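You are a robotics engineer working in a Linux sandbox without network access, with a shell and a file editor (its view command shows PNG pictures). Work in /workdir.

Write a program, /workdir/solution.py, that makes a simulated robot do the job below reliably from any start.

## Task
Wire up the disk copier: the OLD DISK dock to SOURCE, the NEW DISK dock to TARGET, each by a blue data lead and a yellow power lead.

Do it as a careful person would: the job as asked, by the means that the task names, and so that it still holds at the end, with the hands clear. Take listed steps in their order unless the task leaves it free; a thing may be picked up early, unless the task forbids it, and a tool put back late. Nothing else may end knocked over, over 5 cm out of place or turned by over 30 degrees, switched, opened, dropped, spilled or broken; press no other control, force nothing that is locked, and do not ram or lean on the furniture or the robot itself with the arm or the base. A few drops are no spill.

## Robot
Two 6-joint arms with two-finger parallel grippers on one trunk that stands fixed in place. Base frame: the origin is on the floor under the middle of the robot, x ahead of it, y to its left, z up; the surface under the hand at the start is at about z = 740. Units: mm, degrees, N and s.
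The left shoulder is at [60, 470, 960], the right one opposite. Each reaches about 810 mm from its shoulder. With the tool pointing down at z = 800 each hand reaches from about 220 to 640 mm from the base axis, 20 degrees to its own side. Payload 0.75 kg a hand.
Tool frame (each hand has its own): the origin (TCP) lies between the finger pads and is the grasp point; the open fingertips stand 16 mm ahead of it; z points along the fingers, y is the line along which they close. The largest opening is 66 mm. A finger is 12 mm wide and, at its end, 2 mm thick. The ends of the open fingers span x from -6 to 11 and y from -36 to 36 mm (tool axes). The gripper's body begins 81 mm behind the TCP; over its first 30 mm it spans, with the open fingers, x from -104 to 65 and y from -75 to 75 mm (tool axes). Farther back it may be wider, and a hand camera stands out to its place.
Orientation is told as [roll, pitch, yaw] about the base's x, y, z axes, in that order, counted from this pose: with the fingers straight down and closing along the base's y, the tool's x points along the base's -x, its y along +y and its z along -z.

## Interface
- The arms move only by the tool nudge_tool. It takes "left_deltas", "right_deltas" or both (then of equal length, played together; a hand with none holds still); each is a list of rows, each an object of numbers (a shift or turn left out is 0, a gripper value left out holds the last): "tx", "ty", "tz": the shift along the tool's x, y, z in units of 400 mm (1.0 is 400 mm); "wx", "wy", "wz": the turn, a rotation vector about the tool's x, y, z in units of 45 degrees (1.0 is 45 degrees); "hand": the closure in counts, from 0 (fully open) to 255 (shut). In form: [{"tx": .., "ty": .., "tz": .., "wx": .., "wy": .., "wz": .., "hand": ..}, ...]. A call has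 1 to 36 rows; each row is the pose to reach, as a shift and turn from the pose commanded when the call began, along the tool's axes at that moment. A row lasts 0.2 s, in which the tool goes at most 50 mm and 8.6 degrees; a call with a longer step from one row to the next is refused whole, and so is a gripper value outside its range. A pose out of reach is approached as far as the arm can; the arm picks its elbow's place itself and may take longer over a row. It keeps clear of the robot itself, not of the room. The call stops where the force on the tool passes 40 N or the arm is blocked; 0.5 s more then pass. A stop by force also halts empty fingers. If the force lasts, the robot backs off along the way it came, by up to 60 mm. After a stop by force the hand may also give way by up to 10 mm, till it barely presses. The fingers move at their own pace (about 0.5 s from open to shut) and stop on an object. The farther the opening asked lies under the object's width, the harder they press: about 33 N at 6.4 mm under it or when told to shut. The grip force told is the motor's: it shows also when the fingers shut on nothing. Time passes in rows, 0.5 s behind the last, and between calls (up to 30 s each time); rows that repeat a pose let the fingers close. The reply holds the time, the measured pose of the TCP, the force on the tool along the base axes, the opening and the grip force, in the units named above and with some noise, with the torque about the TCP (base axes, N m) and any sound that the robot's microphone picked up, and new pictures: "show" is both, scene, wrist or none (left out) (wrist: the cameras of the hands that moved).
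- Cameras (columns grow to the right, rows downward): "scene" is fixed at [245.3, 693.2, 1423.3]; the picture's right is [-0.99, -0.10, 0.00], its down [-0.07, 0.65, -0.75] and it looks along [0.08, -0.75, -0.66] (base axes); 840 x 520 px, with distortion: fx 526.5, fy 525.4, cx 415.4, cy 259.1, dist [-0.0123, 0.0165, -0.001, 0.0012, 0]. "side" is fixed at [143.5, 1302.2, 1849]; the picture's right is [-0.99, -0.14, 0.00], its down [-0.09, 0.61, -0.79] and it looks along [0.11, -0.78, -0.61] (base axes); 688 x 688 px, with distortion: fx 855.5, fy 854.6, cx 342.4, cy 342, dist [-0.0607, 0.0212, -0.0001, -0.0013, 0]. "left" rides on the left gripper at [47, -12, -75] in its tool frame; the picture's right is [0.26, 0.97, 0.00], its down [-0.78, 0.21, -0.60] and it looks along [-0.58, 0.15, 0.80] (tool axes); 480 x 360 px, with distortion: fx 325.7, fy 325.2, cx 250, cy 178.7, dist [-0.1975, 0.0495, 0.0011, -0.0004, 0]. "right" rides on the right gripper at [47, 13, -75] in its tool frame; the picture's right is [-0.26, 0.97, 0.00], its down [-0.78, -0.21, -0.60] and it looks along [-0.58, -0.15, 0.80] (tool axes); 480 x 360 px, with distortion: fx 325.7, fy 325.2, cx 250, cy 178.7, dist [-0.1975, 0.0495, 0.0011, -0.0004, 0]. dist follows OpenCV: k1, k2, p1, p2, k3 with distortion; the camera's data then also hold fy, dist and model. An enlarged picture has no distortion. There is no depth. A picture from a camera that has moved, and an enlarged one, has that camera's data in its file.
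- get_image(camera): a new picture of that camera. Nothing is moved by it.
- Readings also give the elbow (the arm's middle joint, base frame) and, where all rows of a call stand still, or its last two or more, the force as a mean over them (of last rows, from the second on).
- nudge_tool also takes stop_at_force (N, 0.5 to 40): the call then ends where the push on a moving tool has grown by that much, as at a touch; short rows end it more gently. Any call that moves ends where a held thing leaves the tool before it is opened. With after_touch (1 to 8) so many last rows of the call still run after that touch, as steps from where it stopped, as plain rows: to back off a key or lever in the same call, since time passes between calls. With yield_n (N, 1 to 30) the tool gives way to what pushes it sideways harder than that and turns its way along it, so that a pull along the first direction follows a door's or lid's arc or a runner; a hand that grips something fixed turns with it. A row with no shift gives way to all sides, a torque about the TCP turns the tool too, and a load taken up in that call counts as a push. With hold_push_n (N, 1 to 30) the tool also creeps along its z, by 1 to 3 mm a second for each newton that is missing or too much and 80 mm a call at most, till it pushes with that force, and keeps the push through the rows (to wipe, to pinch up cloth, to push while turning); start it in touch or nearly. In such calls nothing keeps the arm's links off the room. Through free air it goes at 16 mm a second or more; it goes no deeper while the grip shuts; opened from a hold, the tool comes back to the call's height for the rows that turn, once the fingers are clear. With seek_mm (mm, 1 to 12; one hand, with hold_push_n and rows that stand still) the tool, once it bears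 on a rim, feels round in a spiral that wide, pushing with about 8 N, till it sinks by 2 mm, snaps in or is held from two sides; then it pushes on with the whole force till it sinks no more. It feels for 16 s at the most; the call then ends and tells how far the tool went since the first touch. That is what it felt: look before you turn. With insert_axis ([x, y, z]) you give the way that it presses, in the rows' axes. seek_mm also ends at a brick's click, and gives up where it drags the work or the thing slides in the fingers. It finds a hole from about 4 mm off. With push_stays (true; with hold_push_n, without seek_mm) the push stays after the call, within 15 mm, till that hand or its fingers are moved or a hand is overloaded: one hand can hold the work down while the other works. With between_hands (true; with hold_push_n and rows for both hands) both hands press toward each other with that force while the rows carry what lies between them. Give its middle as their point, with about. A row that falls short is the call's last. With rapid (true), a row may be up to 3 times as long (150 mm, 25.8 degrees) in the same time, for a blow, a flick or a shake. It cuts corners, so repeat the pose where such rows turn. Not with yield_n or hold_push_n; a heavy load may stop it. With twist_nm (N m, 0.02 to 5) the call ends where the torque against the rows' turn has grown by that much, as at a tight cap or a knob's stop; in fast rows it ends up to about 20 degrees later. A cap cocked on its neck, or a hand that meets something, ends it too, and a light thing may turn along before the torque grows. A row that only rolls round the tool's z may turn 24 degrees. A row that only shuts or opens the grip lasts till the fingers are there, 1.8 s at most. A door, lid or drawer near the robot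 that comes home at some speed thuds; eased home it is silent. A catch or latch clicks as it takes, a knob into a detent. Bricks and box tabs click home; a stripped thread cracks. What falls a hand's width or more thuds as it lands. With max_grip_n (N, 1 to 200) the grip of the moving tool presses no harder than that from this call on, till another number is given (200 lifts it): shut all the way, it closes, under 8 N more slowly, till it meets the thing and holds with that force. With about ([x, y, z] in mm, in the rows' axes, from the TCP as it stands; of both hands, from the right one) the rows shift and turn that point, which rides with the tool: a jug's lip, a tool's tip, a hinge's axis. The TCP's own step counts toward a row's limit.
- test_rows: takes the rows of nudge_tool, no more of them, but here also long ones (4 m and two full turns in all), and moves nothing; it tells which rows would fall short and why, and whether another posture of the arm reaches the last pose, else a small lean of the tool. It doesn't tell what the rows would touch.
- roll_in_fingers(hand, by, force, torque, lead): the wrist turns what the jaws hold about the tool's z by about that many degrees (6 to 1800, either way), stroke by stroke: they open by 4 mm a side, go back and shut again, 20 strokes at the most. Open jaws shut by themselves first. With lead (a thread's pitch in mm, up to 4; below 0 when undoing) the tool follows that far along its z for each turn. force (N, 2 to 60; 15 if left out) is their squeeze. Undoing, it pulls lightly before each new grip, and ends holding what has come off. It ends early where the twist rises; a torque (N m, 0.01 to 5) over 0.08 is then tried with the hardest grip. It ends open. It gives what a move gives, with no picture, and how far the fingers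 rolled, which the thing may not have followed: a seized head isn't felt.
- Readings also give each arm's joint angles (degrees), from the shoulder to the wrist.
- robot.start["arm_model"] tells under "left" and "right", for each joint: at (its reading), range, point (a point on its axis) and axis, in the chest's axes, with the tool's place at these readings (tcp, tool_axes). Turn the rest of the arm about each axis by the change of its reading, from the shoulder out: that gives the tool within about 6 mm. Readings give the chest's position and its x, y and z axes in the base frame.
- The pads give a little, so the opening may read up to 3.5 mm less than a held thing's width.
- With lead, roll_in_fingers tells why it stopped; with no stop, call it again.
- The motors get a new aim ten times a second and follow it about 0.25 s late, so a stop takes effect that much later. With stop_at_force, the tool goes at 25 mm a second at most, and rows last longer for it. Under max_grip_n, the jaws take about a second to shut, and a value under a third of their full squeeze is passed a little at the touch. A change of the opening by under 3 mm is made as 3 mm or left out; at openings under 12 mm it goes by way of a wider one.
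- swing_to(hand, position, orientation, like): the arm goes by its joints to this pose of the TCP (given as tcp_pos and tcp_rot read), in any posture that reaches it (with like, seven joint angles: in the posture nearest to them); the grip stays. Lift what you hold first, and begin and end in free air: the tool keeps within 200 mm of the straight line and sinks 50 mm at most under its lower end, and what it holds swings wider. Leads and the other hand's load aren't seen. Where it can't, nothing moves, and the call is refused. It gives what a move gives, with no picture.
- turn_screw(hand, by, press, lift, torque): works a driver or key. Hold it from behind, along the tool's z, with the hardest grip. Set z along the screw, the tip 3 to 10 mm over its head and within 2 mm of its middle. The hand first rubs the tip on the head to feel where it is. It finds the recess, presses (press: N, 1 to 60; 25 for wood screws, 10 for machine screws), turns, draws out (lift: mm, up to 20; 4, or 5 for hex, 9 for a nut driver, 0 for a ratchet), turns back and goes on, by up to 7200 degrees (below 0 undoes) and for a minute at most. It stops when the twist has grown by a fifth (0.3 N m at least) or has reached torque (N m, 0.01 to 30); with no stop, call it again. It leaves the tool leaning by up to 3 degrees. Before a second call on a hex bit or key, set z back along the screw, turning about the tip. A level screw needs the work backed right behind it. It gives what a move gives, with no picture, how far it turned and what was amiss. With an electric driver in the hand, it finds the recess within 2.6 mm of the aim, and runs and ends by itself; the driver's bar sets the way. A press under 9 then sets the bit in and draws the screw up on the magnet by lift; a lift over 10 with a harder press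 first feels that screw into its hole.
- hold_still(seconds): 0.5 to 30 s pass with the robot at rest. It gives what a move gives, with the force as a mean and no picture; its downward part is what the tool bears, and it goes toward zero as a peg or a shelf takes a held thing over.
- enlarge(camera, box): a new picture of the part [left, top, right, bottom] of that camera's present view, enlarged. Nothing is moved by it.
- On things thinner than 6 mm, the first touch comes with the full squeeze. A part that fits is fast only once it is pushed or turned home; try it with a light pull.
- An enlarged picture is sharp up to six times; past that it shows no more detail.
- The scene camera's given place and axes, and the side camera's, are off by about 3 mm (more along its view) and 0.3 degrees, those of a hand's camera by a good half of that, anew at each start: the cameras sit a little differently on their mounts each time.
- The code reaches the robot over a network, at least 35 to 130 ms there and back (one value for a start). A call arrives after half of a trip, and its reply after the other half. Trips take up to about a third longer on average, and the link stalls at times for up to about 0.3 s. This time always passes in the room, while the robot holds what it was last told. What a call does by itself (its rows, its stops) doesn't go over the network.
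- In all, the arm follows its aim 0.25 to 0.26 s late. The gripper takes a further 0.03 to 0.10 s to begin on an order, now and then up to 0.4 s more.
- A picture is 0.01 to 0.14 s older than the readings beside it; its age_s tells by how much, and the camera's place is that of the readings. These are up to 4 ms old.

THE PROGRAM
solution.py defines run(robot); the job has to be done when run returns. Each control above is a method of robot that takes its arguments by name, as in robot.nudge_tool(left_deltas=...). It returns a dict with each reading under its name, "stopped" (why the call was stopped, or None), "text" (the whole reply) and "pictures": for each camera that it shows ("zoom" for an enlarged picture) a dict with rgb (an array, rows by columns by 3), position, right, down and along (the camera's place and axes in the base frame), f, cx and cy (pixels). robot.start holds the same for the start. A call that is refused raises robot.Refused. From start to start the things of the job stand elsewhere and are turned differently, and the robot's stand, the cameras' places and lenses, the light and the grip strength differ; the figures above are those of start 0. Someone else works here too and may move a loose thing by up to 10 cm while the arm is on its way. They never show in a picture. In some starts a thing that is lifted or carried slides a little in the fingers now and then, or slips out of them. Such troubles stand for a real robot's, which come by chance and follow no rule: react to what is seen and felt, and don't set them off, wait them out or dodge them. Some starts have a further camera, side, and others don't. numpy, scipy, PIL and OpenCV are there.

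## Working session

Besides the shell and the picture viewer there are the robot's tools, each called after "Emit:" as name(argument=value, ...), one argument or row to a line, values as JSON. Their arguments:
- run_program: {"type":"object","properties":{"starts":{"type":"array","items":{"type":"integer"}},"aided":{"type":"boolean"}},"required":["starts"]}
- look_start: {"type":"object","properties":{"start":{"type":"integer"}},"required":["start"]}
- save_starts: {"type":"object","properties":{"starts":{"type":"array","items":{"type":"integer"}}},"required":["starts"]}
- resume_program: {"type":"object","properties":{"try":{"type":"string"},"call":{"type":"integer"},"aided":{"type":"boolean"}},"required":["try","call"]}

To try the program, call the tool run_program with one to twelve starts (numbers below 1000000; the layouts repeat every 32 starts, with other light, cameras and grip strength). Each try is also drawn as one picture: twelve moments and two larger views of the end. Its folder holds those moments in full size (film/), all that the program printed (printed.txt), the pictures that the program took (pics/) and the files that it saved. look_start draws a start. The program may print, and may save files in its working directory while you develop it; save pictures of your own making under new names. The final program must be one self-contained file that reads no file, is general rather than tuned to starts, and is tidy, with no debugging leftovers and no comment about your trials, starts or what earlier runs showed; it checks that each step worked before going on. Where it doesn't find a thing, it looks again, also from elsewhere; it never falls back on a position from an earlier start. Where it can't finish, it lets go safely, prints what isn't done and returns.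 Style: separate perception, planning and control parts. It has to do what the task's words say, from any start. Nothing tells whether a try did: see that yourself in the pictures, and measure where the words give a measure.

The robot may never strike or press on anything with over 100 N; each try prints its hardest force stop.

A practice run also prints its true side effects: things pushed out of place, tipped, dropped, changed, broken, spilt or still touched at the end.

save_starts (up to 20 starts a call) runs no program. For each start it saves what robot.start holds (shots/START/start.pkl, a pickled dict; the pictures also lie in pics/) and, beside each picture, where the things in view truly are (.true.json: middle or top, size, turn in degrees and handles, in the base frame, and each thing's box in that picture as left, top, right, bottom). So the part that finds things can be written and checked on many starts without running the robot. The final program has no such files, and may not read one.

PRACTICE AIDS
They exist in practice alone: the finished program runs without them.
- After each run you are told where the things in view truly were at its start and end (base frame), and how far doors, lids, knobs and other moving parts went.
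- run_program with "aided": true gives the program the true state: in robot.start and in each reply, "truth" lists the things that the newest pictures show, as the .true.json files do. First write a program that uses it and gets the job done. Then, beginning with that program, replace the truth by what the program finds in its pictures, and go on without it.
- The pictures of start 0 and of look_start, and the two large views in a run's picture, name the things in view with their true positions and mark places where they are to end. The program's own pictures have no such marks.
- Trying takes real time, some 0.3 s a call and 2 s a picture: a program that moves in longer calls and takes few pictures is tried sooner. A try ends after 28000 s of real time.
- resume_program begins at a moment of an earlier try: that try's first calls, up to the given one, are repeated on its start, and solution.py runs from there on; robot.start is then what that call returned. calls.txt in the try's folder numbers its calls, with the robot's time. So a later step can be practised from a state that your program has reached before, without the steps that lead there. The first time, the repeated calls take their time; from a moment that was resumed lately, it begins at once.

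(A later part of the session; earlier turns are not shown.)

```bash
cd /workdir; cat src/d_world.py src/e_plugs.py src/f_table.py
```

```text
# ======================================================================================
# Perception: where the hands and the boxes truly are
# ======================================================================================

class World:
    """A Kalman filter over the errors of both arms' readings and the boxes' places, fed by the printed faces.

    An arm's error is the sum of fixed offsets (of its joints, its tool and its stand) and of a local
    part that is forgotten as the arm moves on.
    """

    ARM_SPREAD = np.r_[[1.5 * DEG] * 6, [2.5] * 3, [1.0 * DEG] * 3, 1, 1, 2, [0.2 * DEG] * 3,
                       [0.3] * 3, [0.12 * DEG] * 3]
    BOX_SPREAD = np.array([80, 80, 3 * DEG])
    LOCAL_RANGE = 0.6
    MIDDLE = np.array([450.0, 0.0, 790.0])

    def __init__(self, kinematics):
        self.kinematics = kinematics
        size = len(self.ARM_SPREAD)
        self.part = {side: np.arange(size) + i * size for i, side in enumerate(kinematics)}
        self.part.update({name: np.arange(3) + 2 * size + 3 * i for i, name in enumerate(FACES)})
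        self.state = np.zeros(2 * size + 3 * len(FACES))
        self.covariance = np.diag(np.r_[self.ARM_SPREAD, self.ARM_SPREAD, np.tile(self.BOX_SPREAD, len(FACES))] ** 2)
        self.last_joints = {side: model.zero for side, model in kinematics.items()}
        self.found = set()

    def _kept(self, side, joints):
        """How much of the local error found at the last picture still holds at these joint angles."""
        change = (joints - self.last_joints[side]) * [1.5, 1.5, 1.5, 0.4, 1, 0.4]
        return np.exp(-0.5 * np.sum(change ** 2) / self.LOCAL_RANGE ** 2)

    def _basis(self, side, joints):
        tool, jacobian = self.kinematics[side].forward(joints)
        return np.hstack([jacobian, np.kron(np.eye(2), tool.R), carried_twist(self.MIDDLE, tool.p),
                          np.eye(6) * self._kept(side, joints)])

    def error(self, side, joints):
        """The twist from the tool's read pose to its true one."""
        return self._basis(side, joints) @ self.state[self.part[side]]

    def tool(self, view):
        return view.read_tool.moved(self.error(view.side, view.joints))

    def camera(self, view):
        return self.tool(view) @ view.mount

    def face(self, name):
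        x, y, yaw = self.state[self.part[name]]
        return Pose(turn(EZ * yaw) @ FACE_AXES, [x, y, TABLE_Z])

    @property
    def front(self):
        """How far ahead the nearest face stands."""
        return min(self.face(name).p[0] for name in self.found)

    def socket(self, label, kind):
        """The mouth of a socket, with x pointing into it and z up."""
        name = next(name for name, face in FACES.items() if (label, kind) in face.sockets)
        return self.face(name) @ Pose(FACE_AXES.T, [FACES[name].sockets[label, kind], SOCKET_HEIGHT, 0])

    def _advance(self, view):
        kept, local = self._kept(view.side, view.joints), self.part[view.side][-6:]
        self.state[local] *= kept
        self.covariance[local, :] *= kept
        self.covariance[:, local] *= kept
        self.covariance[local, local] += (1.01 - kept ** 2) * self.ARM_SPREAD[-6:] ** 2
        self.last_joints[view.side] = view.joints

    def _predict(self, view, name):
        """A face's pose in the camera's axes, and how a change of the state would twist it."""
        camera, face = self.camera(view), self.face(name)
        slope = np.zeros((6, len(self.state)))
        slope[:, self.part[view.side]] = -carried_twist(self.tool(view).p, face.p) @ self._basis(view.side, view.joints)
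        slope[[0, 1, 5], self.part[name]] = 1
        return camera.inverse() @ face, np.kron(np.eye(2), camera.R.T) @ slope

    def _absorb(self, view, name, fix):
        prior = self.state.copy()
        for _ in range(3):
            pose, slope = self._predict(view, name)
            across = self.covariance @ slope.T
            gain = across @ np.linalg.inv(fix.information @ slope @ across + np.eye(6))
            miss = pose.twist_to(fix.pose) + slope @ (self.state - prior)
            self.state = prior + gain @ (fix.information @ miss + fix.pull)
        covariance = self.covariance - gain @ fix.information @ across.T
        self.covariance = (covariance + covariance.T) / 2

    def _search(self, view, name):
        loose = np.diag(np.r_[[30.0] * 3, [6 * DEG] * 3] ** 2)
        fixes = [track_face(view, FACES[name], guess, loose, (7, 4, 2))
                 for guess in search_face(view, self.camera(view), FACES[name])]
        return max(filter(None, fixes), key=lambda fix: fix.tiles, default=None)

    def discover(self, view, names):
        """Looks for the best matching of these faces (the two docks differ by their labels); returns its name."""
        self._advance(view)
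        fixes = [(name, self._search(view, name)) for name in names]
        fixes = [(name, fix) for name, fix in fixes if fix is not None and fix.tiles >= 30]
        if not fixes:
            return None
        name, fix = max(fixes, key=lambda item: item[1].tiles)
        face = self.camera(view) @ fix.pose
        if abs(face.p[2] - TABLE_Z) > 45 or face.R[2, 1] < np.cos(14 * DEG):
            return None
        if name not in self.found:
            self.state[self.part[name][:2]] = face.p[:2]
            self.found.add(name)
        self._absorb(view, name, fix)
        return name

    def observe(self, view):
        """Corrects the estimate by every known face in the picture; returns the tiles found on each."""
        self._advance(view)
        tiles = {}
        for name in sorted(self.found, key=lambda name: np.linalg.norm(self.face(name).p - self.tool(view).p)):
            pose, slope = self._predict(view, name)
            covariance = 2 * slope @ self.covariance @ slope.T + np.diag([1e-2] * 3 + [1e-7] * 3)
            if pose.p @ pose.R[:, 2] > -0.3 * np.linalg.norm(pose.p):
                continue
            spread = np.sqrt(np.trace(covariance[:3, :3])) * view.K[0, 0] / np.linalg.norm(pose.p)
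            reach = int(np.clip(1.5 * spread + 2, 3, 14))
            fix = track_face(view, FACES[name], pose, covariance, (reach, 3, 2) if reach > 5 else (reach, 2))
            if fix is not None:
                self._absorb(view, name, fix)
                tiles[name] = fix.tiles
        return tiles


# ======================================================================================
# Perception: plugs
# ======================================================================================

def colour_margin(rgb, kind):
    """Above 0 where a pixel has the colour of this kind of lead."""
    r, g, b = np.moveaxis(rgb.astype(np.float32), -1, 0)
    if kind == "data":
        return (b - r) / (b + r + 20) - 0.2
    return np.minimum((g - b) / (g + b + 25) - 0.38, (r - b) / (r + b + 25) - 0.4)


def plug_outline(view, shape, pose, spacing):
    """Points of the plug on its silhouette, with their pixels and outward normals."""
    parts = [shape.body(), shape.boot(), shape.cord_stub()]
    pixels = [view.pixels(pose(part)) for part in parts]
    hulls = [cv2.convexHull(p.astype(np.float32), returnPoints=False).ravel() for p in pixels]
    found = []
    for k in (0, 1):
        others = [pixels[i][hulls[i]].astype(np.float32) for i in range(3) if i != k]
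        corners, solid = pixels[k][hulls[k]], parts[k][hulls[k]]
        sides = np.roll(corners, -1, axis=0) - corners
        lengths = np.linalg.norm(sides, axis=1)
        ends = np.cumsum(lengths)
        for distance in np.arange(0, ends[-1], spacing):
            i = np.searchsorted(ends, distance, side="right")
            point = solid[i] + (solid[(i + 1) % len(solid)] - solid[i]) * (1 - (ends[i] - distance) / lengths[i])
            pixel = view.pixels(pose(point))
            if all(cv2.pointPolygonTest(other, tuple(pixel), True) < -spacing / 3 for other in others):
                normal = np.array([sides[i, 1], -sides[i, 0]]) / lengths[i]
                found.append((point, pixel, normal * np.sign(normal @ (pixel - corners.mean(axis=0)))))
    return [np.array(column) for column in zip(*found)]


@dataclass
class EdgeMatches:
    """Silhouette points of a plug, the pixels of the edges found for them, and the edges' normals."""
    points: np.ndarray
    pixels: np.ndarray
    normals: np.ndarray
    sought: int

    def errors(self, view, pose):
        return ((view.pixels(pose(self.points)) - self.pixels) * self.normals).sum(axis=1, keepdims=True)


def match_edges(view, kind, shape, pose, reach, hidden=None):
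    """Finds where the plug's colour ends, within reach mm of the silhouette that the pose gives."""
    scale = view.K[0, 0] / np.linalg.norm(pose.p)
    points, pixels, normals = plug_outline(view, shape, pose, max(2.0, 0.8 * scale))
    usable = (pixels > 5).all(axis=1) & (pixels < [view.width - 6, view.height - 6]).all(axis=1)
    if hidden is not None:
        usable &= ~hidden(pose(points))
    if usable.sum() < 12:
        return None
    points, pixels, normals = points[usable], pixels[usable], normals[usable]
    blur = int(np.clip(0.8 * scale, 4, 7))
    steps = np.arange(-int(2 * reach * scale) - blur - 2, int(2 * reach * scale) + blur + 3) / 2
    colours = view.sample(view.rgb.astype(np.float32), pixels[:, None] + steps[None, :, None] * normals[:, None], 0.0)
    inside = colour_margin(colours, kind) > 0
    found = []
    for i in range(len(points)):
        edges = [k for k in np.nonzero(inside[i, :-1] & ~inside[i, 1:])[0]
                 if blur <= k < len(steps) - blur - 1 and inside[i, k - 2:k].all() and not inside[i, k + 1:k + 4].any()]
        if edges:
            k = min(edges, key=lambda k: abs(steps[k]))
            profile = colours[i, k - blur:k + blur + 2]
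            profile = profile - profile.mean(axis=1, keepdims=True)
            contrast = profile[0] - profile[-1]
            share = np.clip((profile - profile[-1]) @ contrast / (contrast @ contrast + 1e-6), 0, 1)
            found.append((points[i], pixels[i] + normals[i] * (steps[k - blur] + share.sum() / 2 - 0.25), normals[i]))
    return EdgeMatches(*map(np.array, zip(*found)), len(points)) if len(found) >= 12 else None


def track_plug(view, kind, prior, covariance, reaches, hidden=None):
    """Fits a plug's silhouette, beginning at a prior pose in the camera's axes; also tells the share that fits."""
    pose, prior_information = prior, np.linalg.inv(covariance)
    scale = view.K[0, 0] / np.linalg.norm(prior.p)
    for reach in reaches:
        matches = match_edges(view, kind, PLUGS[kind], pose, reach, hidden)
        if matches is None:
            return prior, 0.0
        tolerance = max(0.7, 0.25 * scale)
        pose, _, _ = fit_pose(lambda p: matches.errors(view, p), pose, prior, prior_information, 1.5 * tolerance,
                              np.geomspace(max(reach * scale, tolerance), max(reach * scale / 4, tolerance), 4))
    return pose, (np.abs(matches.errors(view, pose)) < 1.5 * tolerance).sum() / matches.sought


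def spread(frame, shifts, degrees):
    """The covariance of a twist that has these spreads along and about the axes of a frame."""
    axes = np.kron(np.eye(2), frame.R)
    return axes @ np.diag(np.r_[shifts, np.radians(degrees)] ** 2) @ axes.T


def best_fit(view, kind, guesses, shifts, degrees, reaches, hidden=None):
    """Tries guesses of a plug's pose in the camera's axes until one fits well; gives the best fit and its share."""
    best = None, -1.0
    for guess in guesses:
        pose, share = track_plug(view, kind, guess, spread(guess, shifts, degrees), reaches, hidden)
        if share > best[1] + 0.03:
            best = pose, share
        if share > 0.8:
            break
    return best


def locate_loose_plug(view, camera, plug, eye):
    """A loose plug's true pose from a near picture: it may lie higher, more tilted or more rolled than the map said."""
    sight = (eye - plug.pose.p) / (eye - plug.pose.p)[2]
    guesses = [plug.pose.shifted(sight * lift) @ Pose(turn(np.radians([roll, pitch, 0])))
               for lift, pitch, roll in ((0, 0, 0), (4, 0, 0), (4, 12, 0), (4, -12, 0), (3, 0, 25), (3, 0, -25),
                                         (10, 0, 0), (8, 25, 0), (18, 0, 0))]
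    pose, share = best_fit(view, plug.kind, [camera.inverse() @ guess for guess in guesses],
                           [5, 5, 2], [2.5, 2.5, 8], (7, 4, 2, 1.2, 0.7))
    return camera @ pose if share > 0.45 else None


def locate_held_plug(view, kind, hold):
    """A held plug's pose in the tool's axes; it may have slid or swivelled between the pads."""
    def behind_near_finger(points):
        x, y, _ = (view.mount(points) - hold.p * EY).T
        return (y * np.sign(view.mount.p[1]) > PLUGS[kind].width / 2 - 2) & (x < 14)

    guesses = [hold @ Pose(turn(EY * pitch * DEG), EX * slide)
               for pitch in (0, 12, -12, 25, -25) for slide in (0, -6, 6)]
    pose, share = best_fit(view, kind, [view.mount.inverse() @ guess for guess in guesses],
                           [2.5, 1.5, 2], [0.8, 4, 0.8], (4, 2, 1, 0.6), behind_near_finger)
    return view.mount @ pose if share > 0.55 else None


def gap_to_seat(view, camera, kind, seat):
    """How far a plug stands out from its seat in a socket; None if it isn't there."""
    guesses = [camera.inverse() @ seat @ Pose(p=-EX * out) for out in (0, 4, 8)]
    pose, share = best_fit(view, kind, guesses, [4, 0.7, 0.3], [3, 1.5, 3], (3, 1.5, 0.8))
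    return -(seat.inverse() @ camera @ pose).p[0] if share > 0.45 else None


# ======================================================================================
# Perception: the leads on the table
# ======================================================================================

def clear_of_fingers(view, rays):
    """How far lines of sight (at depth 1) pass by the open fingers."""
    clearance = np.full(rays.shape[:-1], np.inf, np.float32)
    for sign in (-1, 1):
        corners = view.mount.inverse()(finger_corners(FULL_OPENING, sign))
        hull = cv2.convexHull((corners[:, :2] / corners[:, 2:]).astype(np.float32))[:, 0]
        normals = np.array([unit(side[::-1] * [1, -1]) for side in np.roll(hull, -1, axis=0) - hull])
        clearance = np.minimum(clearance, (rays @ normals.T - (hull * normals).sum(axis=1)).max(axis=-1))
    return clearance


class TableMap:
    """The table seen from one point and drawn from above, one pixel a mm: rows run along x, columns along y."""

    CORNER = np.array([140.0, -520.0])
    SHAPE = (430, 1040)
    LEVEL = TABLE_Z + 4

    def __init__(self, views, cameras):
        self.eye = np.mean([camera.p for camera in cameras], axis=0)
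        grid = np.dstack([*np.indices(self.SHAPE), np.zeros(self.SHAPE)]) + [*self.CORNER, self.LEVEL]
        colours, weights = 0, 0
        for view, camera in zip(views, cameras):
            points = camera.inverse()(grid)
            pixels = view.pixels(points)
            rays = points[..., :2] / np.maximum(points[..., 2:], 1e-3)
            border = np.minimum(pixels, [view.width - 1, view.height - 1] - pixels).min(axis=2) / view.K[0, 0]
            room = np.minimum(clear_of_fingers(view, rays) - 0.025, border)
            weight = (np.clip(room, 0, 0.3) * (np.abs(rays).max(axis=2) < 1.2)) ** 4
            colours = colours + view.sample(view.rgb.astype(np.float32), pixels, 0.0) * weight[..., None]
            weights = weights + weight
        self.seen = weights > 1e-10
        self.rgb = (colours / np.maximum(weights, 1e-10)[..., None]).astype(np.float32)

    def cell(self, points):
        """Where points in space show in the map."""
        points = np.asarray(points, float)
        share = (self.eye[2] - self.LEVEL) / (self.eye[2] - points[..., 2:])
        return self.eye[:2] + (points[..., :2] - self.eye[:2]) * share - self.CORNER

    def place(self, cells, height):
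        """The points at a height that show in these cells."""
        height = np.broadcast_to(height, np.shape(cells)[:-1])[..., None]
        share = (self.eye[2] - height) / (self.eye[2] - self.LEVEL)
        return np.concatenate([self.eye[:2] + (cells + self.CORNER - self.eye[:2]) * share, height], axis=-1)

    def coloured(self, kind):
        """From 0 to 1, how much each cell has the colour of this kind of lead; wide patches don't count."""
        share = np.clip(0.7 + colour_margin(self.rgb, kind) / 0.25, 0, 1) * self.seen
        return cv2.morphologyEx(share.astype(np.float32), cv2.MORPH_TOPHAT, np.ones((31, 31), np.uint8))


def value_at(image, cells):
    return ndimage.map_coordinates(image, np.moveaxis(cells, -1, 0), order=1)


@dataclass(eq=False)
class Plug:
    """A plug, the label of the socket that it is in, and the other end of its lead."""
    kind: str
    pose: Pose
    score: float = 1.3
    socket: str = None
    partner: "Plug" = None

    @property
    def heading(self):
        return np.arctan2(self.pose.R[1, 0], self.pose.R[0, 0])

    @property
    def tail(self):
        return self.pose(PLUGS[self.kind].tail)


def plug_template(shape, heading):
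    """Weighs a plug's body and boot against the ground round them."""
    x, y = np.indices((65, 65)) - 32.0
    along, across = x * np.cos(heading) + y * np.sin(heading), np.abs(y * np.cos(heading) - x * np.sin(heading))
    end, side = shape.length / 2, shape.width / 2
    zones = [(1.0, 0, end - 0.5, 0, side - 0.5), (0.3, -end - 6, 5, 0, 2), (-0.3, end + 6, 3, 0, side),
             (-0.5, 0, end - 2, side + 5.5, 2.5), (-0.2, -end - 6, 3, 8, 2)]
    template = 0
    for weight, middle, half_length, offset, half_width in zones:
        zone = np.clip(half_length + 0.5 - np.abs(along - middle), 0, 1)
        zone = zone * np.clip(half_width + 0.5 - np.abs(across - offset), 0, 1)
        template = template + weight * zone / zone.sum()
    return template.astype(np.float32)


def find_loose_plugs(table, kind, colour, front):
    """The places that look like a plug lying before the boxes, best first."""
    shape, headings = PLUGS[kind], np.arange(0, 360, 5) * DEG
    best, way = np.zeros(table.SHAPE, np.float32), np.zeros(table.SHAPE)
    for heading in headings:
        score = cv2.filter2D(colour, -1, plug_template(shape, heading), borderType=cv2.BORDER_CONSTANT)
        way[score > best] = heading
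        best = np.maximum(best, score)
    best[int(front - 5 - table.CORNER[0]):] = 0
    cells, plugs = np.dstack(np.indices(table.SHAPE)), []
    while len(plugs) < 6 and best.max() > 0.95:
        cell = np.unravel_index(np.argmax(best), best.shape)
        pose = Pose(turn(EZ * way[cell]), table.place(np.array(cell), TABLE_Z + shape.height / 2))
        plugs.append(Plug(kind, pose, float(best[cell])))
        offsets = np.abs((cells - cell) @ pose.R[:2, :2] + [4, 0])
        best[(offsets[..., 0] < shape.length) & (offsets[..., 1] < shape.width * 0.8)] = 0
    return plugs


def follow_cord(table, support, start, ends):
    """The smoothest ways along the colour from one plug's tail to the others': their costs and their cells."""
    step, bends = 4.0, np.radians([-26, -16, -9, -4, 0, 4, 9, 16, 26])
    tails = table.cell([plug.tail for plug in ends])
    cells, headings, costs = table.cell([start.tail]), np.array([start.heading + np.pi]), np.zeros(1)
    trail, arrivals = [(cells, None)], {}
    for count in range(1, int(1.3 * CORD_LENGTH / step)):
        headings = (headings[:, None] + bends).ravel()
        cells = np.repeat(cells, len(bends), axis=0) + step * np.c_[np.cos(headings), np.sin(headings)]
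        costs = (costs[:, None] + (bends / (11 * DEG)) ** 2).ravel() + 5 * (1 - value_at(support, cells))
        order = np.argsort(costs)
        states = np.floor(np.c_[cells / 1.5, wrapped(headings) / (7 * DEG)][order]) @ [1e6, 1e2, 1]
        kept = order[np.sort(np.unique(states, return_index=True)[1])[:1500]]
        cells, headings, costs = cells[kept], headings[kept], costs[kept]
        trail.append((cells, kept // len(bends)))
        for plug, tail in zip(ends, tails):
            length = CORD_LENGTH + 18 * (bool(start.socket) + bool(plug.socket))
            mismatch = (max(0.0, abs(count * step - length) - 20) / 8) ** 2
            total = (costs + mismatch + ((cells - tail) ** 2).sum(axis=1) / 3 ** 2
                     + (wrapped(headings - plug.heading) / (14 * DEG)) ** 2)
            if total.min() < arrivals.get(plug, (np.inf,))[0]:
                arrivals[plug] = total.min(), count, np.argmin(total)
    ways = {}
    for plug, (cost, count, index) in arrivals.items():
        way = []
        for cells, parents in trail[count::-1]:
            way.append(cells[index])
            index = None if parents is None else parents[index]
        ways[plug] = cost, np.array(way[::-1])
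    return ways


class Layout:
    """All the plugs in a map of the table, paired by their cords, and the points that a finger might meet."""

    UNPAIRED_COST = 200.0

    def __init__(self, table, world, earlier=None):
        self.table, self.plugs, self.cords, self.doubt = table, [], {}, {}
        colours = {kind: table.coloured(kind) for kind in PLUGS}
        for kind, colour in colours.items():
            covered = sum(colours.values()) - colour
            plugs = self._seated_plugs(world, kind, colour + 0.5 * covered)
            plugs += find_loose_plugs(table, kind, np.minimum(colour + 0.5 * covered, 1), world.front)
            support = np.maximum(np.minimum(cv2.GaussianBlur(colour + 0.7 * covered, (0, 0), 1.2) / 0.85, 1),
                                 0.5 * ~table.seen)
            self._pair(kind, plugs, support, earlier)
        self.strays = self._strays(sum(colours.values()))

    def _seated_plugs(self, world, kind, colour):
        poses = {label: world.socket(label, kind) @ PLUGS[kind].seat for link in LINKS for label in link}
        spine = np.linspace(-10, 6, 9)[:, None] * EX
        colour = ndimage.maximum_filter(colour, 7)
        return [Plug(kind, pose, socket=label) for label, pose in poses.items()
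                if value_at(colour, self.table.cell(pose(spine))).mean() > 0.8]

    def _pair(self, kind, plugs, support, earlier):
        """Picks the two leads that explain the plugs best, and notes by how much they beat the next choice."""
        ways = {}
        for i, start in enumerate(plugs[:-1]):
            for end, way in follow_cord(self.table, support, start, plugs[i + 1:]).items():
                ways[start, end] = way
        choices = []
        for pairs in itertools.chain(*(itertools.combinations(ways, count) for count in range(3))):
            ends = [plug for pair in pairs for plug in pair]
            if len(set(ends)) == len(ends):
                cost = sum(ways[pair][0] + self._surprise(pair, earlier) for pair in pairs)
                cost += sum(self.UNPAIRED_COST * (plug.score - 0.8) for plug in plugs if plug not in ends)
                choices.append((cost, pairs))
        choices.sort(key=lambda choice: choice[0])
        self.doubt[kind] = len(choices) > 1 and choices[1][0] - choices[0][0] < 12
        self.choices = getattr(self, "choices", {}); self.choices[kind] = [round(c[0]) for c in choices[:3]], [(round(ways[p][0]), 4 * len(ways[p][1]) - 4) for p in choices[0][1]]
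        for start, end in choices[0][1]:
            start.partner, end.partner = end, start
            self.cords[start] = self._raised(ways[start, end][1], start, end)
        self.plugs += [plug for plug in plugs if plug.partner or plug.socket or plug.score > 1.1]

    @staticmethod
    def _surprise(pair, earlier):
        """A cost for joining two plugs that lie where they lay before, when they were ends of different leads."""
        if earlier is None:
            return 0.0
        before = [next((old for old in earlier.plugs if old.kind == plug.kind
                        and np.linalg.norm(old.pose.p - plug.pose.p) < 15), None) for plug in pair]
        known = [old for old in before if old is not None and old.partner is not None]
        return 0.0 if len(known) == 2 and known[0].partner is known[1] else 6.0 * len(known)

    def _raised(self, cells, start, end):
        """A cord's points in space: it hangs down from a plug that is in a socket."""
        run, lift = np.linspace(0, CORD_LENGTH, len(cells)), np.zeros(len(cells))
        for plug, distance in ((start, run), (end, run[::-1])):
            if plug.socket:
                lift = np.maximum(lift, (SOCKET_HEIGHT - 2) * np.cos(np.minimum(distance / 130, 1) * np.pi / 2) ** 2)
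        return self.table.place(cells, TABLE_Z + 2 + lift)

    def leads(self, kind):
        """The leads of a kind, from left to right, each as its left and its right plug."""
        pairs = [sorted((plug, plug.partner), key=lambda end: -end.pose.p[1]) for plug in self.cords if plug.kind == kind]
        return sorted(pairs, key=lambda pair: -sum(end.pose.p[1] for end in pair))

    def _strays(self, colour):
        """Coloured points that belong to no known plug or cord."""
        known = np.zeros(self.table.SHAPE, np.uint8)
        lines = [(cord, 13) for cord in self.cords.values()]
        lines += [(plug.pose([PLUGS[plug.kind].tail, EX * 12]), 29) for plug in self.plugs]
        for points, width in lines:
            cv2.polylines(known, [np.int32(self.table.cell(points)[:, ::-1])], False, 1, width)
        cells = 2.0 * np.argwhere(((colour > 0.8) & (known == 0))[::2, ::2])
        return self.table.place(cells, TABLE_Z + 2)

    def obstacles(self, target, own_cord=True):
        """Balls round all else that lies about: x, y, z, radius, and how firmly each stands in the way."""
        parts = [(self.strays, 2.0, 0.35)]
        for plug, cord in self.cords.items():
            if target in (plug, plug.partner):
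                cord = cord[np.linalg.norm(cord - target.tail, axis=1) > 25] if own_cord else cord[:0]
            parts.append((cord, 2.5, 0.35))
        for plug in self.plugs:
            if plug is not target:
                shape, firmness = PLUGS[plug.kind], 3.0 if plug.socket else 1.0
                body = [(x, y * (shape.width / 2 - 5), 0) for x in np.linspace(-10, 10, 5) for y in (-1, 1)]
                parts += [(plug.pose(body), 5.5, firmness), (plug.pose(np.outer([-22, -17, 17, 21], EX)), 4.0, firmness)]
        return np.vstack([np.c_[points, np.tile(rest, (len(points), 1))] for points, *rest in parts])
```

```bash
cd /workdir; cat src/g_planning.py dev/dbg.py dev/hooks.py tools/kp.py tools/lay.py
```

```text
# ======================================================================================
# Planning
# ======================================================================================

SIDES = {"left": 1, "right": -1}
ENTRY_DISTANCE = 100.0


def backed(tool, distance):
    """A tool's pose drawn back along its fingers."""
    return tool.shifted(-tool.R[:, 2] * distance)


def hold_pose(kind, lean, shift, flipped=False):
    """A plug's pose in the axes of a tool whose fingertips reach to its underside, shift mm ahead of its middle."""
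    tool = tool_pose([0, 0, 0], lean, np.pi * flipped)
    tips = tool([(-6, 0, 16), (8, 0, 16)])
    tool.p = EX * (shift - tips[:, 0].mean()) - EZ * (PLUGS[kind].height / 2 - 0.4 + tips[:, 2].min())
    return tool.inverse()


def unrolled(pose):
    """A plug's pose with its y level."""
    across = unit(np.cross(EZ, pose.R[:, 0]))
    return Pose(np.c_[pose.R[:, 0], across, np.cross(pose.R[:, 0], across)], pose.p)


def pinched(hold):
    """A plug's pose in the tool's axes once the pads have centred and squared it."""
    along, across = unit(hold.R[:, 0] * [1, 0, 1]), EY * np.sign(hold.R[1, 1])
    return Pose(np.c_[along, across, np.cross(along, across)], hold.p * [1, 0, 1])


def clutter_cost(tool, opening, width, obstacles):
    """How badly the fingers would meet other things on their way in and as they shut: 0 if clear, 1 at a touch."""
    x, y, z = tool.inverse()(obstacles[:, :3]).T
    radius, firmness = obstacles[:, 3:].T
    height = np.clip(16 - z, 0, 75)
    free = np.maximum(z - 16 + 3, width / 2 + 2 - np.abs(y))
    tips = np.maximum.reduce([free, np.abs(x - 1) - 7, np.abs(y) - opening / 2 - 2])
    wedges = np.maximum.reduce([free, np.abs(x - 1) - 7 - 0.3 * height,
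                                np.abs(y) - opening / 2 - 2 - np.minimum(0.47 * height, 27)])
    costs = [weight * np.clip(1 - (gap - radius) / 3.5, 0, 2.5)
             for gap, weight in ((tips, np.maximum(firmness, 1)), (wedges, firmness))]
    return float(np.max(costs, initial=0.0))


@dataclass
class Step:
    """A plug to be taken, the hand and the hold for it, and the socket or else the spot on the table it goes to."""
    cost: float
    plug: Plug
    side: str
    hold: Pose
    opening: float
    socket: str = None
    spot: Pose = None


class Planner:
    """Chooses the next step from what lies on the table and from what has been tried."""

    SOCKET_LEANS = np.radians([25, 20, 30, 15, 35])
    MOVING_LEANS = np.radians([20, 5, 35, -10, -25])

    def __init__(self, world):
        self.world = world
        self.tried = []
        self.hand = hand_points(24.0)

    def reach_cost(self, side, *tools):
        """How awkward these poses are for an arm, and the ways between them; infinite beyond its reach."""
        model, cost = self.world.kinematics[side], 0.0
        joints = model.zero
        between = [a.moved(a.twist_to(b) * share) for a, b in zip(tools, tools[1:]) for share in (1 / 3, 2 / 3, 1)]
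        for tool in [tools[0], *between]:
            joints = model.inverse(tool, joints)
            elbow, roll, wrist = joints[2:5] / DEG
            if (np.linalg.norm(model.forward(joints)[0].p - tool.p) > 1 or elbow < 24 or wrist < 7 or abs(roll) > 120
                    or np.abs(joints - np.clip(joints, *(model.limits + [6 * DEG, -6 * DEG]).T)).max() > 0):
                return np.inf
            cost = max(cost, (45 - elbow) / 40, (20 - wrist) / 40)
        return cost

    def box_clearance(self, tool):
        """How far the hand stays from the boxes and the disks."""
        gaps = []
        for name, blocks in BLOCKS.items():
            u, v, out = (self.world.face(name).inverse() @ tool)(self.hand).T
            gaps += [np.maximum.reduce([out + near, -out - far, np.abs(u) - half, v - height]).min()
                     for near, far, half, height in blocks]
        return min(gaps)

    def socket_cost(self, side, label, kind, hold):
        """How well a plug held in this way can be pushed home by this arm."""
        tool = self.world.socket(label, kind) @ PLUGS[kind].seat @ hold.inverse()
        clearance = self.box_clearance(tool)
        return np.inf if clearance < 2 else self.reach_cost(side, tool) + max(0.0, (5 - clearance) / 10)

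    def _grasps(self, plug, obstacles, leans, shifts, flips):
        """Holds and openings for a plug where it lies, the least hindered first."""
        width, grasps = PLUGS[plug.kind].width, []
        obstacles = obstacles[np.linalg.norm(obstacles[:, :3] - plug.pose.p, axis=1) < 110]
        for flipped, (rank, lean), shift in itertools.product(flips, enumerate(leans), shifts):
            hold = hold_pose(plug.kind, lean, shift, flipped)
            tool = plug.pose @ hold.inverse()
            cost, opening = min((clutter_cost(tool, width + room, width, obstacles) + (18 - room) / 30, width + room)
                                for room in (18, 12, 7))
            cost += 0.06 * rank + 0.04 * abs(shift - shifts[0]) + 0.2 * flipped + self._tried_cost(tool)
            if self.box_clearance(tool) > 4:
                grasps.append((cost, hold, opening))
        return sorted(grasps, key=lambda grasp: grasp[0])

    def _tried_cost(self, tool):
        """A grasp that is like one which has failed costs more."""
        twists = [tool.twist_to(other) for other in self.tried]
        return sum(0.8 * np.exp(-np.sum((twist[:3] / 4) ** 2) - np.sum((twist[3:] / 0.2) ** 2)) for twist in twists)

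    def direct_step(self, plug, label, obstacles):
        """The best way to take a plug straight to a socket, or None."""
        best = None
        for cost, hold, opening in self._grasps(plug, obstacles, self.SOCKET_LEANS, (2.5, 0, -3, -6), [False]):
            if best is not None and cost >= best.cost:
                break
            tool = plug.pose @ hold.inverse()
            goal = self.world.socket(label, plug.kind).shifted(-EX * 60) @ hold.inverse()
            for side in SIDES:
                total = cost + self.socket_cost(side, label, plug.kind, hold)
                if total < np.inf:
                    total += self.reach_cost(side, tool, backed(tool, ENTRY_DISTANCE), goal)
                if total < (np.inf if best is None else best.cost):
                    best = Step(total, plug, side, hold, opening, socket=label)
        return best

    def _spots(self, plug, label, obstacles):
        """Clear places on the table from which a plug can go straight to a socket, the handiest first."""
        shape, socket, spots = PLUGS[plug.kind], self.world.socket(label, plug.kind), []
        hold = hold_pose(plug.kind, self.SOCKET_LEANS[0], 2.5)
        for back, y, heading in itertools.product((80, 105, 130, 155), np.arange(-200, 201, 25), (0, -40, 40, -80, 80)):
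            spot = Pose(turn(EZ * heading * DEG), [self.world.front - back, socket.p[1] + y, TABLE_Z + shape.height / 2])
            stretch = np.linalg.norm(spot(shape.tail) - plug.partner.tail)
            crowding = np.linalg.norm(obstacles[:, None, :2] - spot(np.outer([-20, 0, 20], EX))[:, :2], axis=2)
            cost = (np.clip((32 - crowding.min(initial=np.inf)) / 12, 0, 3) + abs(y) / 400 + abs(heading) / 200
                    + np.linalg.norm(spot.p - plug.pose.p) / 600 + abs(wrapped(heading * DEG - plug.heading)) / 6
                    + max(0.0, 80 - stretch) / 60)
            if abs(spot.p[1]) < 330 and (stretch < 0.8 * CORD_LENGTH or not plug.partner.socket):
                spots.append((cost, spot))
        sides = [side for side in SIDES if self.socket_cost(side, label, plug.kind, hold) < np.inf]
        for _, spot in sorted(spots, key=lambda item: item[0]):
            if any(self.reach_cost(side, spot @ hold.inverse()) < 0.2 for side in sides):
                yield spot

    def moving_step(self, plug, label, layout):
        """The best way to lay a plug down where it is handier, or None."""
        grasps = self._grasps(plug, layout.obstacles(plug), self.MOVING_LEANS, (0, 5, -5, 10, -10, -14), [False, True])
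        spots = list(itertools.islice(self._spots(plug, label, layout.obstacles(plug, own_cord=False)), 40))
        for (cost, hold, opening), side in itertools.product(grasps, SIDES):
            tool = plug.pose @ hold.inverse()
            if self.reach_cost(side, tool, backed(tool, ENTRY_DISTANCE)) < 0.4:
                for spot in spots:
                    goal = spot @ hold.inverse()
                    if self.box_clearance(goal) > 15 and self.reach_cost(side, tool, goal) < 0.4:
                        return Step(cost + 1.0, plug, side, hold, opening, spot=spot)
        return None

    def _wishes(self, layout):
        """Each plug that could go in next, its socket, and a cost for taking it out of turn."""
        wishes = []
        for (link_rank, link), (kind_rank, kind) in itertools.product(enumerate(LINKS), enumerate(PLUGS)):
            lead = self._lead_for(layout, link, kind)
            if lead is None:
                continue
            loose = [plug for plug in lead if plug.socket is None]
            if len(loose) == 1:
                wishes.append((0.0, loose[0], next(label for label in link if label != loose[0].partner.socket)))
            elif loose:
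                for plug, label, sign in zip(lead, link, (1, -1)):
                    span = sign * (self.world.socket(label, kind).p[1] - plug.partner.pose.p[1])
                    cost = np.clip((110 - span) / 60, 0, 2) + np.clip((span - 260) / 200, 0, 0.6)
                    wishes.append((0.8 + 1.5 * link_rank + 0.1 * kind_rank + cost, plug, label))
        return sorted(wishes, key=lambda wish: wish[0])

    def _lead_for(self, layout, link, kind):
        """The lead that is begun in these sockets, or else the free one that lies on their side."""
        leads = layout.leads(kind)
        begun = [lead for lead in leads if any(plug.socket in link for plug in lead)]
        if begun:
            return begun[0] if len(begun) == 1 and all(plug.socket in (*link, None) for plug in begun[0]) else None
        if len(leads) < 2 or any(plug.socket in link for plug in layout.plugs if plug.kind == kind):
            return None
        free = [lead for lead in leads if not any(plug.socket for plug in lead)]
        return free[0 if link == LINKS[0] else -1] if free else None

    def next_step(self, layout):
        best = None
        for cost, plug, label in self._wishes(layout):
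            if best is not None and cost >= best.cost:
                break
            steps = [self.direct_step(plug, label, layout.obstacles(plug))]
            if steps[0] is None or steps[0].cost > 1.0:
                steps.append(self.moving_step(plug, label, layout))
            for step in filter(None, steps):
                step.cost += cost
                if best is None or step.cost < best.cost:
                    best = step
        return best


import pickle
np.set_printoptions(precision=2,suppress=True,linewidth=200)
class Rec:
    def __init__(s,r): s.r=r;s.start=r.start;s.Refused=r.Refused;s.log=[('start',{},r.start)]
    def __getattr__(s,n):
        def f(**k):
            o=getattr(s.r,n)(**k);s.log.append((n,k,o));return o
        return f
KEEP=[]
def keep(tag,**k): KEEP.append(dict(tag=tag,**k))
def plain(x):
    if isinstance(x,Pose): return ('Pose',x.R,x.p)
    if isinstance(x,View): return ('View',{k:plain(v) for k,v in x.__dict__.items() if k in ('rgb','K','dist','side','joints','read_tool','mount')})
    if isinstance(x,dict): return {k:plain(v) for k,v in x.items()}
    if isinstance(x,list): return [plain(v) for v in x]
    return x
def dump(robot):
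    pickle.dump(plain(KEEP),open('keep.pkl','wb'))
    pickle.dump([(n,k,{a:b for a,b in o.items() if a!='pictures'}) for n,k,o in robot.log],open('calls.pkl','wb'))
def tw(t): return np.r_[t[:3],t[3:]/DEG]
import time as _time
LOG=open('log.txt','w');ROB=[None]
def log(*a): print(len(ROB[0].log)-1,*a,file=LOG,flush=True)
def extra(o): return [l for l in o['text'].split('\n') if not l.startswith(('left','right','chest','clock','stops so'))]
def hook(owner,name,after):
    f=owner[name] if isinstance(owner,dict) else getattr(owner,name)
    def g(*a,**k):
        r=f(*a,**k);after(r,*a,**k);return r
    if isinstance(owner,dict): owner[name]=g
    else: setattr(owner,name,g)
def ang(H): return np.round(turn_vector(H.R@turn(EY*np.pi))/DEG,1)
G=globals();SHARE=[0];SUM=[]
def _bf(r,*a,**k): SHARE[0]=round(r[1],2)
hook(G,'best_fit',_bf)
def _ll(r,v,cam,plug,eye):
    keep('loose',n=len(ROB[0].log)-1,view=v,cam=cam,kind=plug.kind,prior=plug.pose,eye=eye,pose=r);log('  loose',SHARE[0],r and r.p-plug.pose.p,r and turn_vector(plug.pose.R.T@r.R)/DEG)
hook(G,'locate_loose_plug',_ll)
def _lh(r,v,kind,hold):
    keep('held',n=len(ROB[0].log)-1,view=v,kind=kind,prior=hold,pose=r);log('  held',SHARE[0],r and r.p,r and ang(r))
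hook(G,'locate_held_plug',_lh)
def _gs(r,v,cam,kind,seat):
    keep('gap',n=len(ROB[0].log)-1,view=v,cam=cam,kind=kind,seat=seat,gap=r);log('  gap',SHARE[0],kind,r and round(r,2))
hook(G,'gap_to_seat',_gs)
hook(TableMap,'__init__',lambda r,s,views,cams:setattr(s,'src',(views,cams)))
def _ly(r,s,table,world,earlier=None):
    keep('map',n=len(ROB[0].log)-1,views=table.src[0],cams=table.src[1],state=world.state.copy())
    log('MAP',table.src[0][0].side,s.choices,len(s.strays),[(p.kind[0],int(p.pose.p[0]),int(p.pose.p[1]),round(p.heading/DEG),round(p.score,2)) for p in s.plugs if not p.socket])
hook(Layout,'__init__',_ly)
def _ns(r,s,lay):
    log('STEP',r and (round(r.cost,2),r.plug.kind,r.plug.pose.p.round(),r.side,r.socket or (r.spot.p.round(),round(np.arctan2(r.spot.R[1,0],r.spot.R[0,0])/DEG)),r.hold.p,ang(r.hold)[1],r.opening))
    SUM.append('-' if r is None else r.plug.kind[0]+(r.socket or 'move')[0])
hook(Planner,'next_step',_ns)
hook(World,'discover',lambda r,s,v,n:log('discover',v.side,r,r and s.face(r).p))
hook(World,'observe',lambda r,s,v:log('  obs',r,tw(s.error(v.side,v.joints))))
hook(Arm,'rehearse',lambda r,s,pose,*a,**k:log('  rehearsed',tw(pose.twist_to(s.tool))[:3],'trim',tw(r),'q',(s.joints/DEG).round()))
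hook(Arm,'grip',lambda r,s,o:o==0 and log('  grip',s.opening,s.reply[s.side+'_gripper_force'],s.force))
def _pl(r,s,*a,**k):
    if extra(s.reply): log('  !',extra(s.reply))
hook(Arm,'_play',_pl)
_ph=Handler._push_home
def _ph2(s,label,tool,pushes):
    tr=[s._depth(label).round(1).tolist()];p=s.arm.push
    def push(pose,F): p(pose,F);tr.append((round(np.linalg.norm(F)),round(s._depth(label)[0],1),round(-s.arm.force[0])))
    s.arm.push=push
    try: r=_ph(s,label,tool,pushes)
    finally: del s.arm.push
    log('  PUSH',s.arm.side,label,s.kind,r,str(tr).replace('np.float64',''),'end',s._depth(label),s.arm.force);SUM.append('' if r else 'x');return r
Handler._push_home=_ph2
_print=print
def print(*a,**k):
    if 'file' not in k: log('SAY',*a)
    _print(*a,**k)
_run=run
def run(robot):
    ROB[0]=robot=Rec(robot);t=_time.time()
    try: _run(robot)
    finally: dump(robot);_print(' '.join(filter(None,SUM)),'real %d s'%(_time.time()-t))
import sys,pickle,glob,warnings;sys.path[:0]=['/workdir/tools'];warnings.simplefilter('ignore')
from mont import mont
exec(''.join(open(f).read() for f in sorted(glob.glob('/workdir/src/*.py'))))
np.set_printoptions(precision=2,suppress=True,linewidth=200)
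def tw(t): return np.r_[t[:3],t[3:]/DEG]
def unplain(x):
    if isinstance(x,tuple) and len(x) and isinstance(x[0],str) and x[0]=='Pose': return Pose(x[1],x[2])
    if isinstance(x,tuple) and len(x) and isinstance(x[0],str) and x[0]=='View':
        d=unplain(x[1]);K=d['K']
        return View(dict(rgb=d['rgb'],f=K[0,0],fy=K[1,1],cx=K[0,2],cy=K[1,2],dist=d['dist']),d['side'],d['joints'],d['read_tool'],d['mount'])
    if isinstance(x,dict): return {k:unplain(v) for k,v in x.items()}
    if isinstance(x,list): return [unplain(v) for v in x]
    return x
def kload(run): return unplain(pickle.load(open(f'/workdir/runs/{run}/keep.pkl','rb')))
import sys;sys.path[:0]=['/workdir/tools']
from kp import *
ST=pickle.load(open('/workdir/shots/0/start.pkl','rb'))
def mkworld(state):
    w=World({s:Kinematics(ST,s) for s in ('left','right')});w.state=state.copy()
    if w.state[-3]==0: w.state[-3:]=w.state[-9:-6]-[0,245,0]
    w.found=set(FACES);return w
def drawlay(L):
    T=L.table;im=T.rgb.astype(np.uint8).copy();px=lambda P:np.round(T.cell(P)[...,::-1]*8).astype(np.int32)
    for i,(p,c) in enumerate(L.cords.items()): cv2.polylines(im,[px(c)],False,((255,0,0),(0,255,0),(255,0,255),(0,0,0))[i%4],1,cv2.LINE_AA,3)
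    for p in L.plugs:
        w=PLUGS[p.kind].width/2;cv2.polylines(im,[px(p.pose([(-15,-w,0),(15,-w,0),(24,0,0),(15,w,0),(-15,w,0)]))],True,(255,255,255) if p.socket else (255,0,0),1,cv2.LINE_AA,3)
    return im[::-1,::-1].copy()
```

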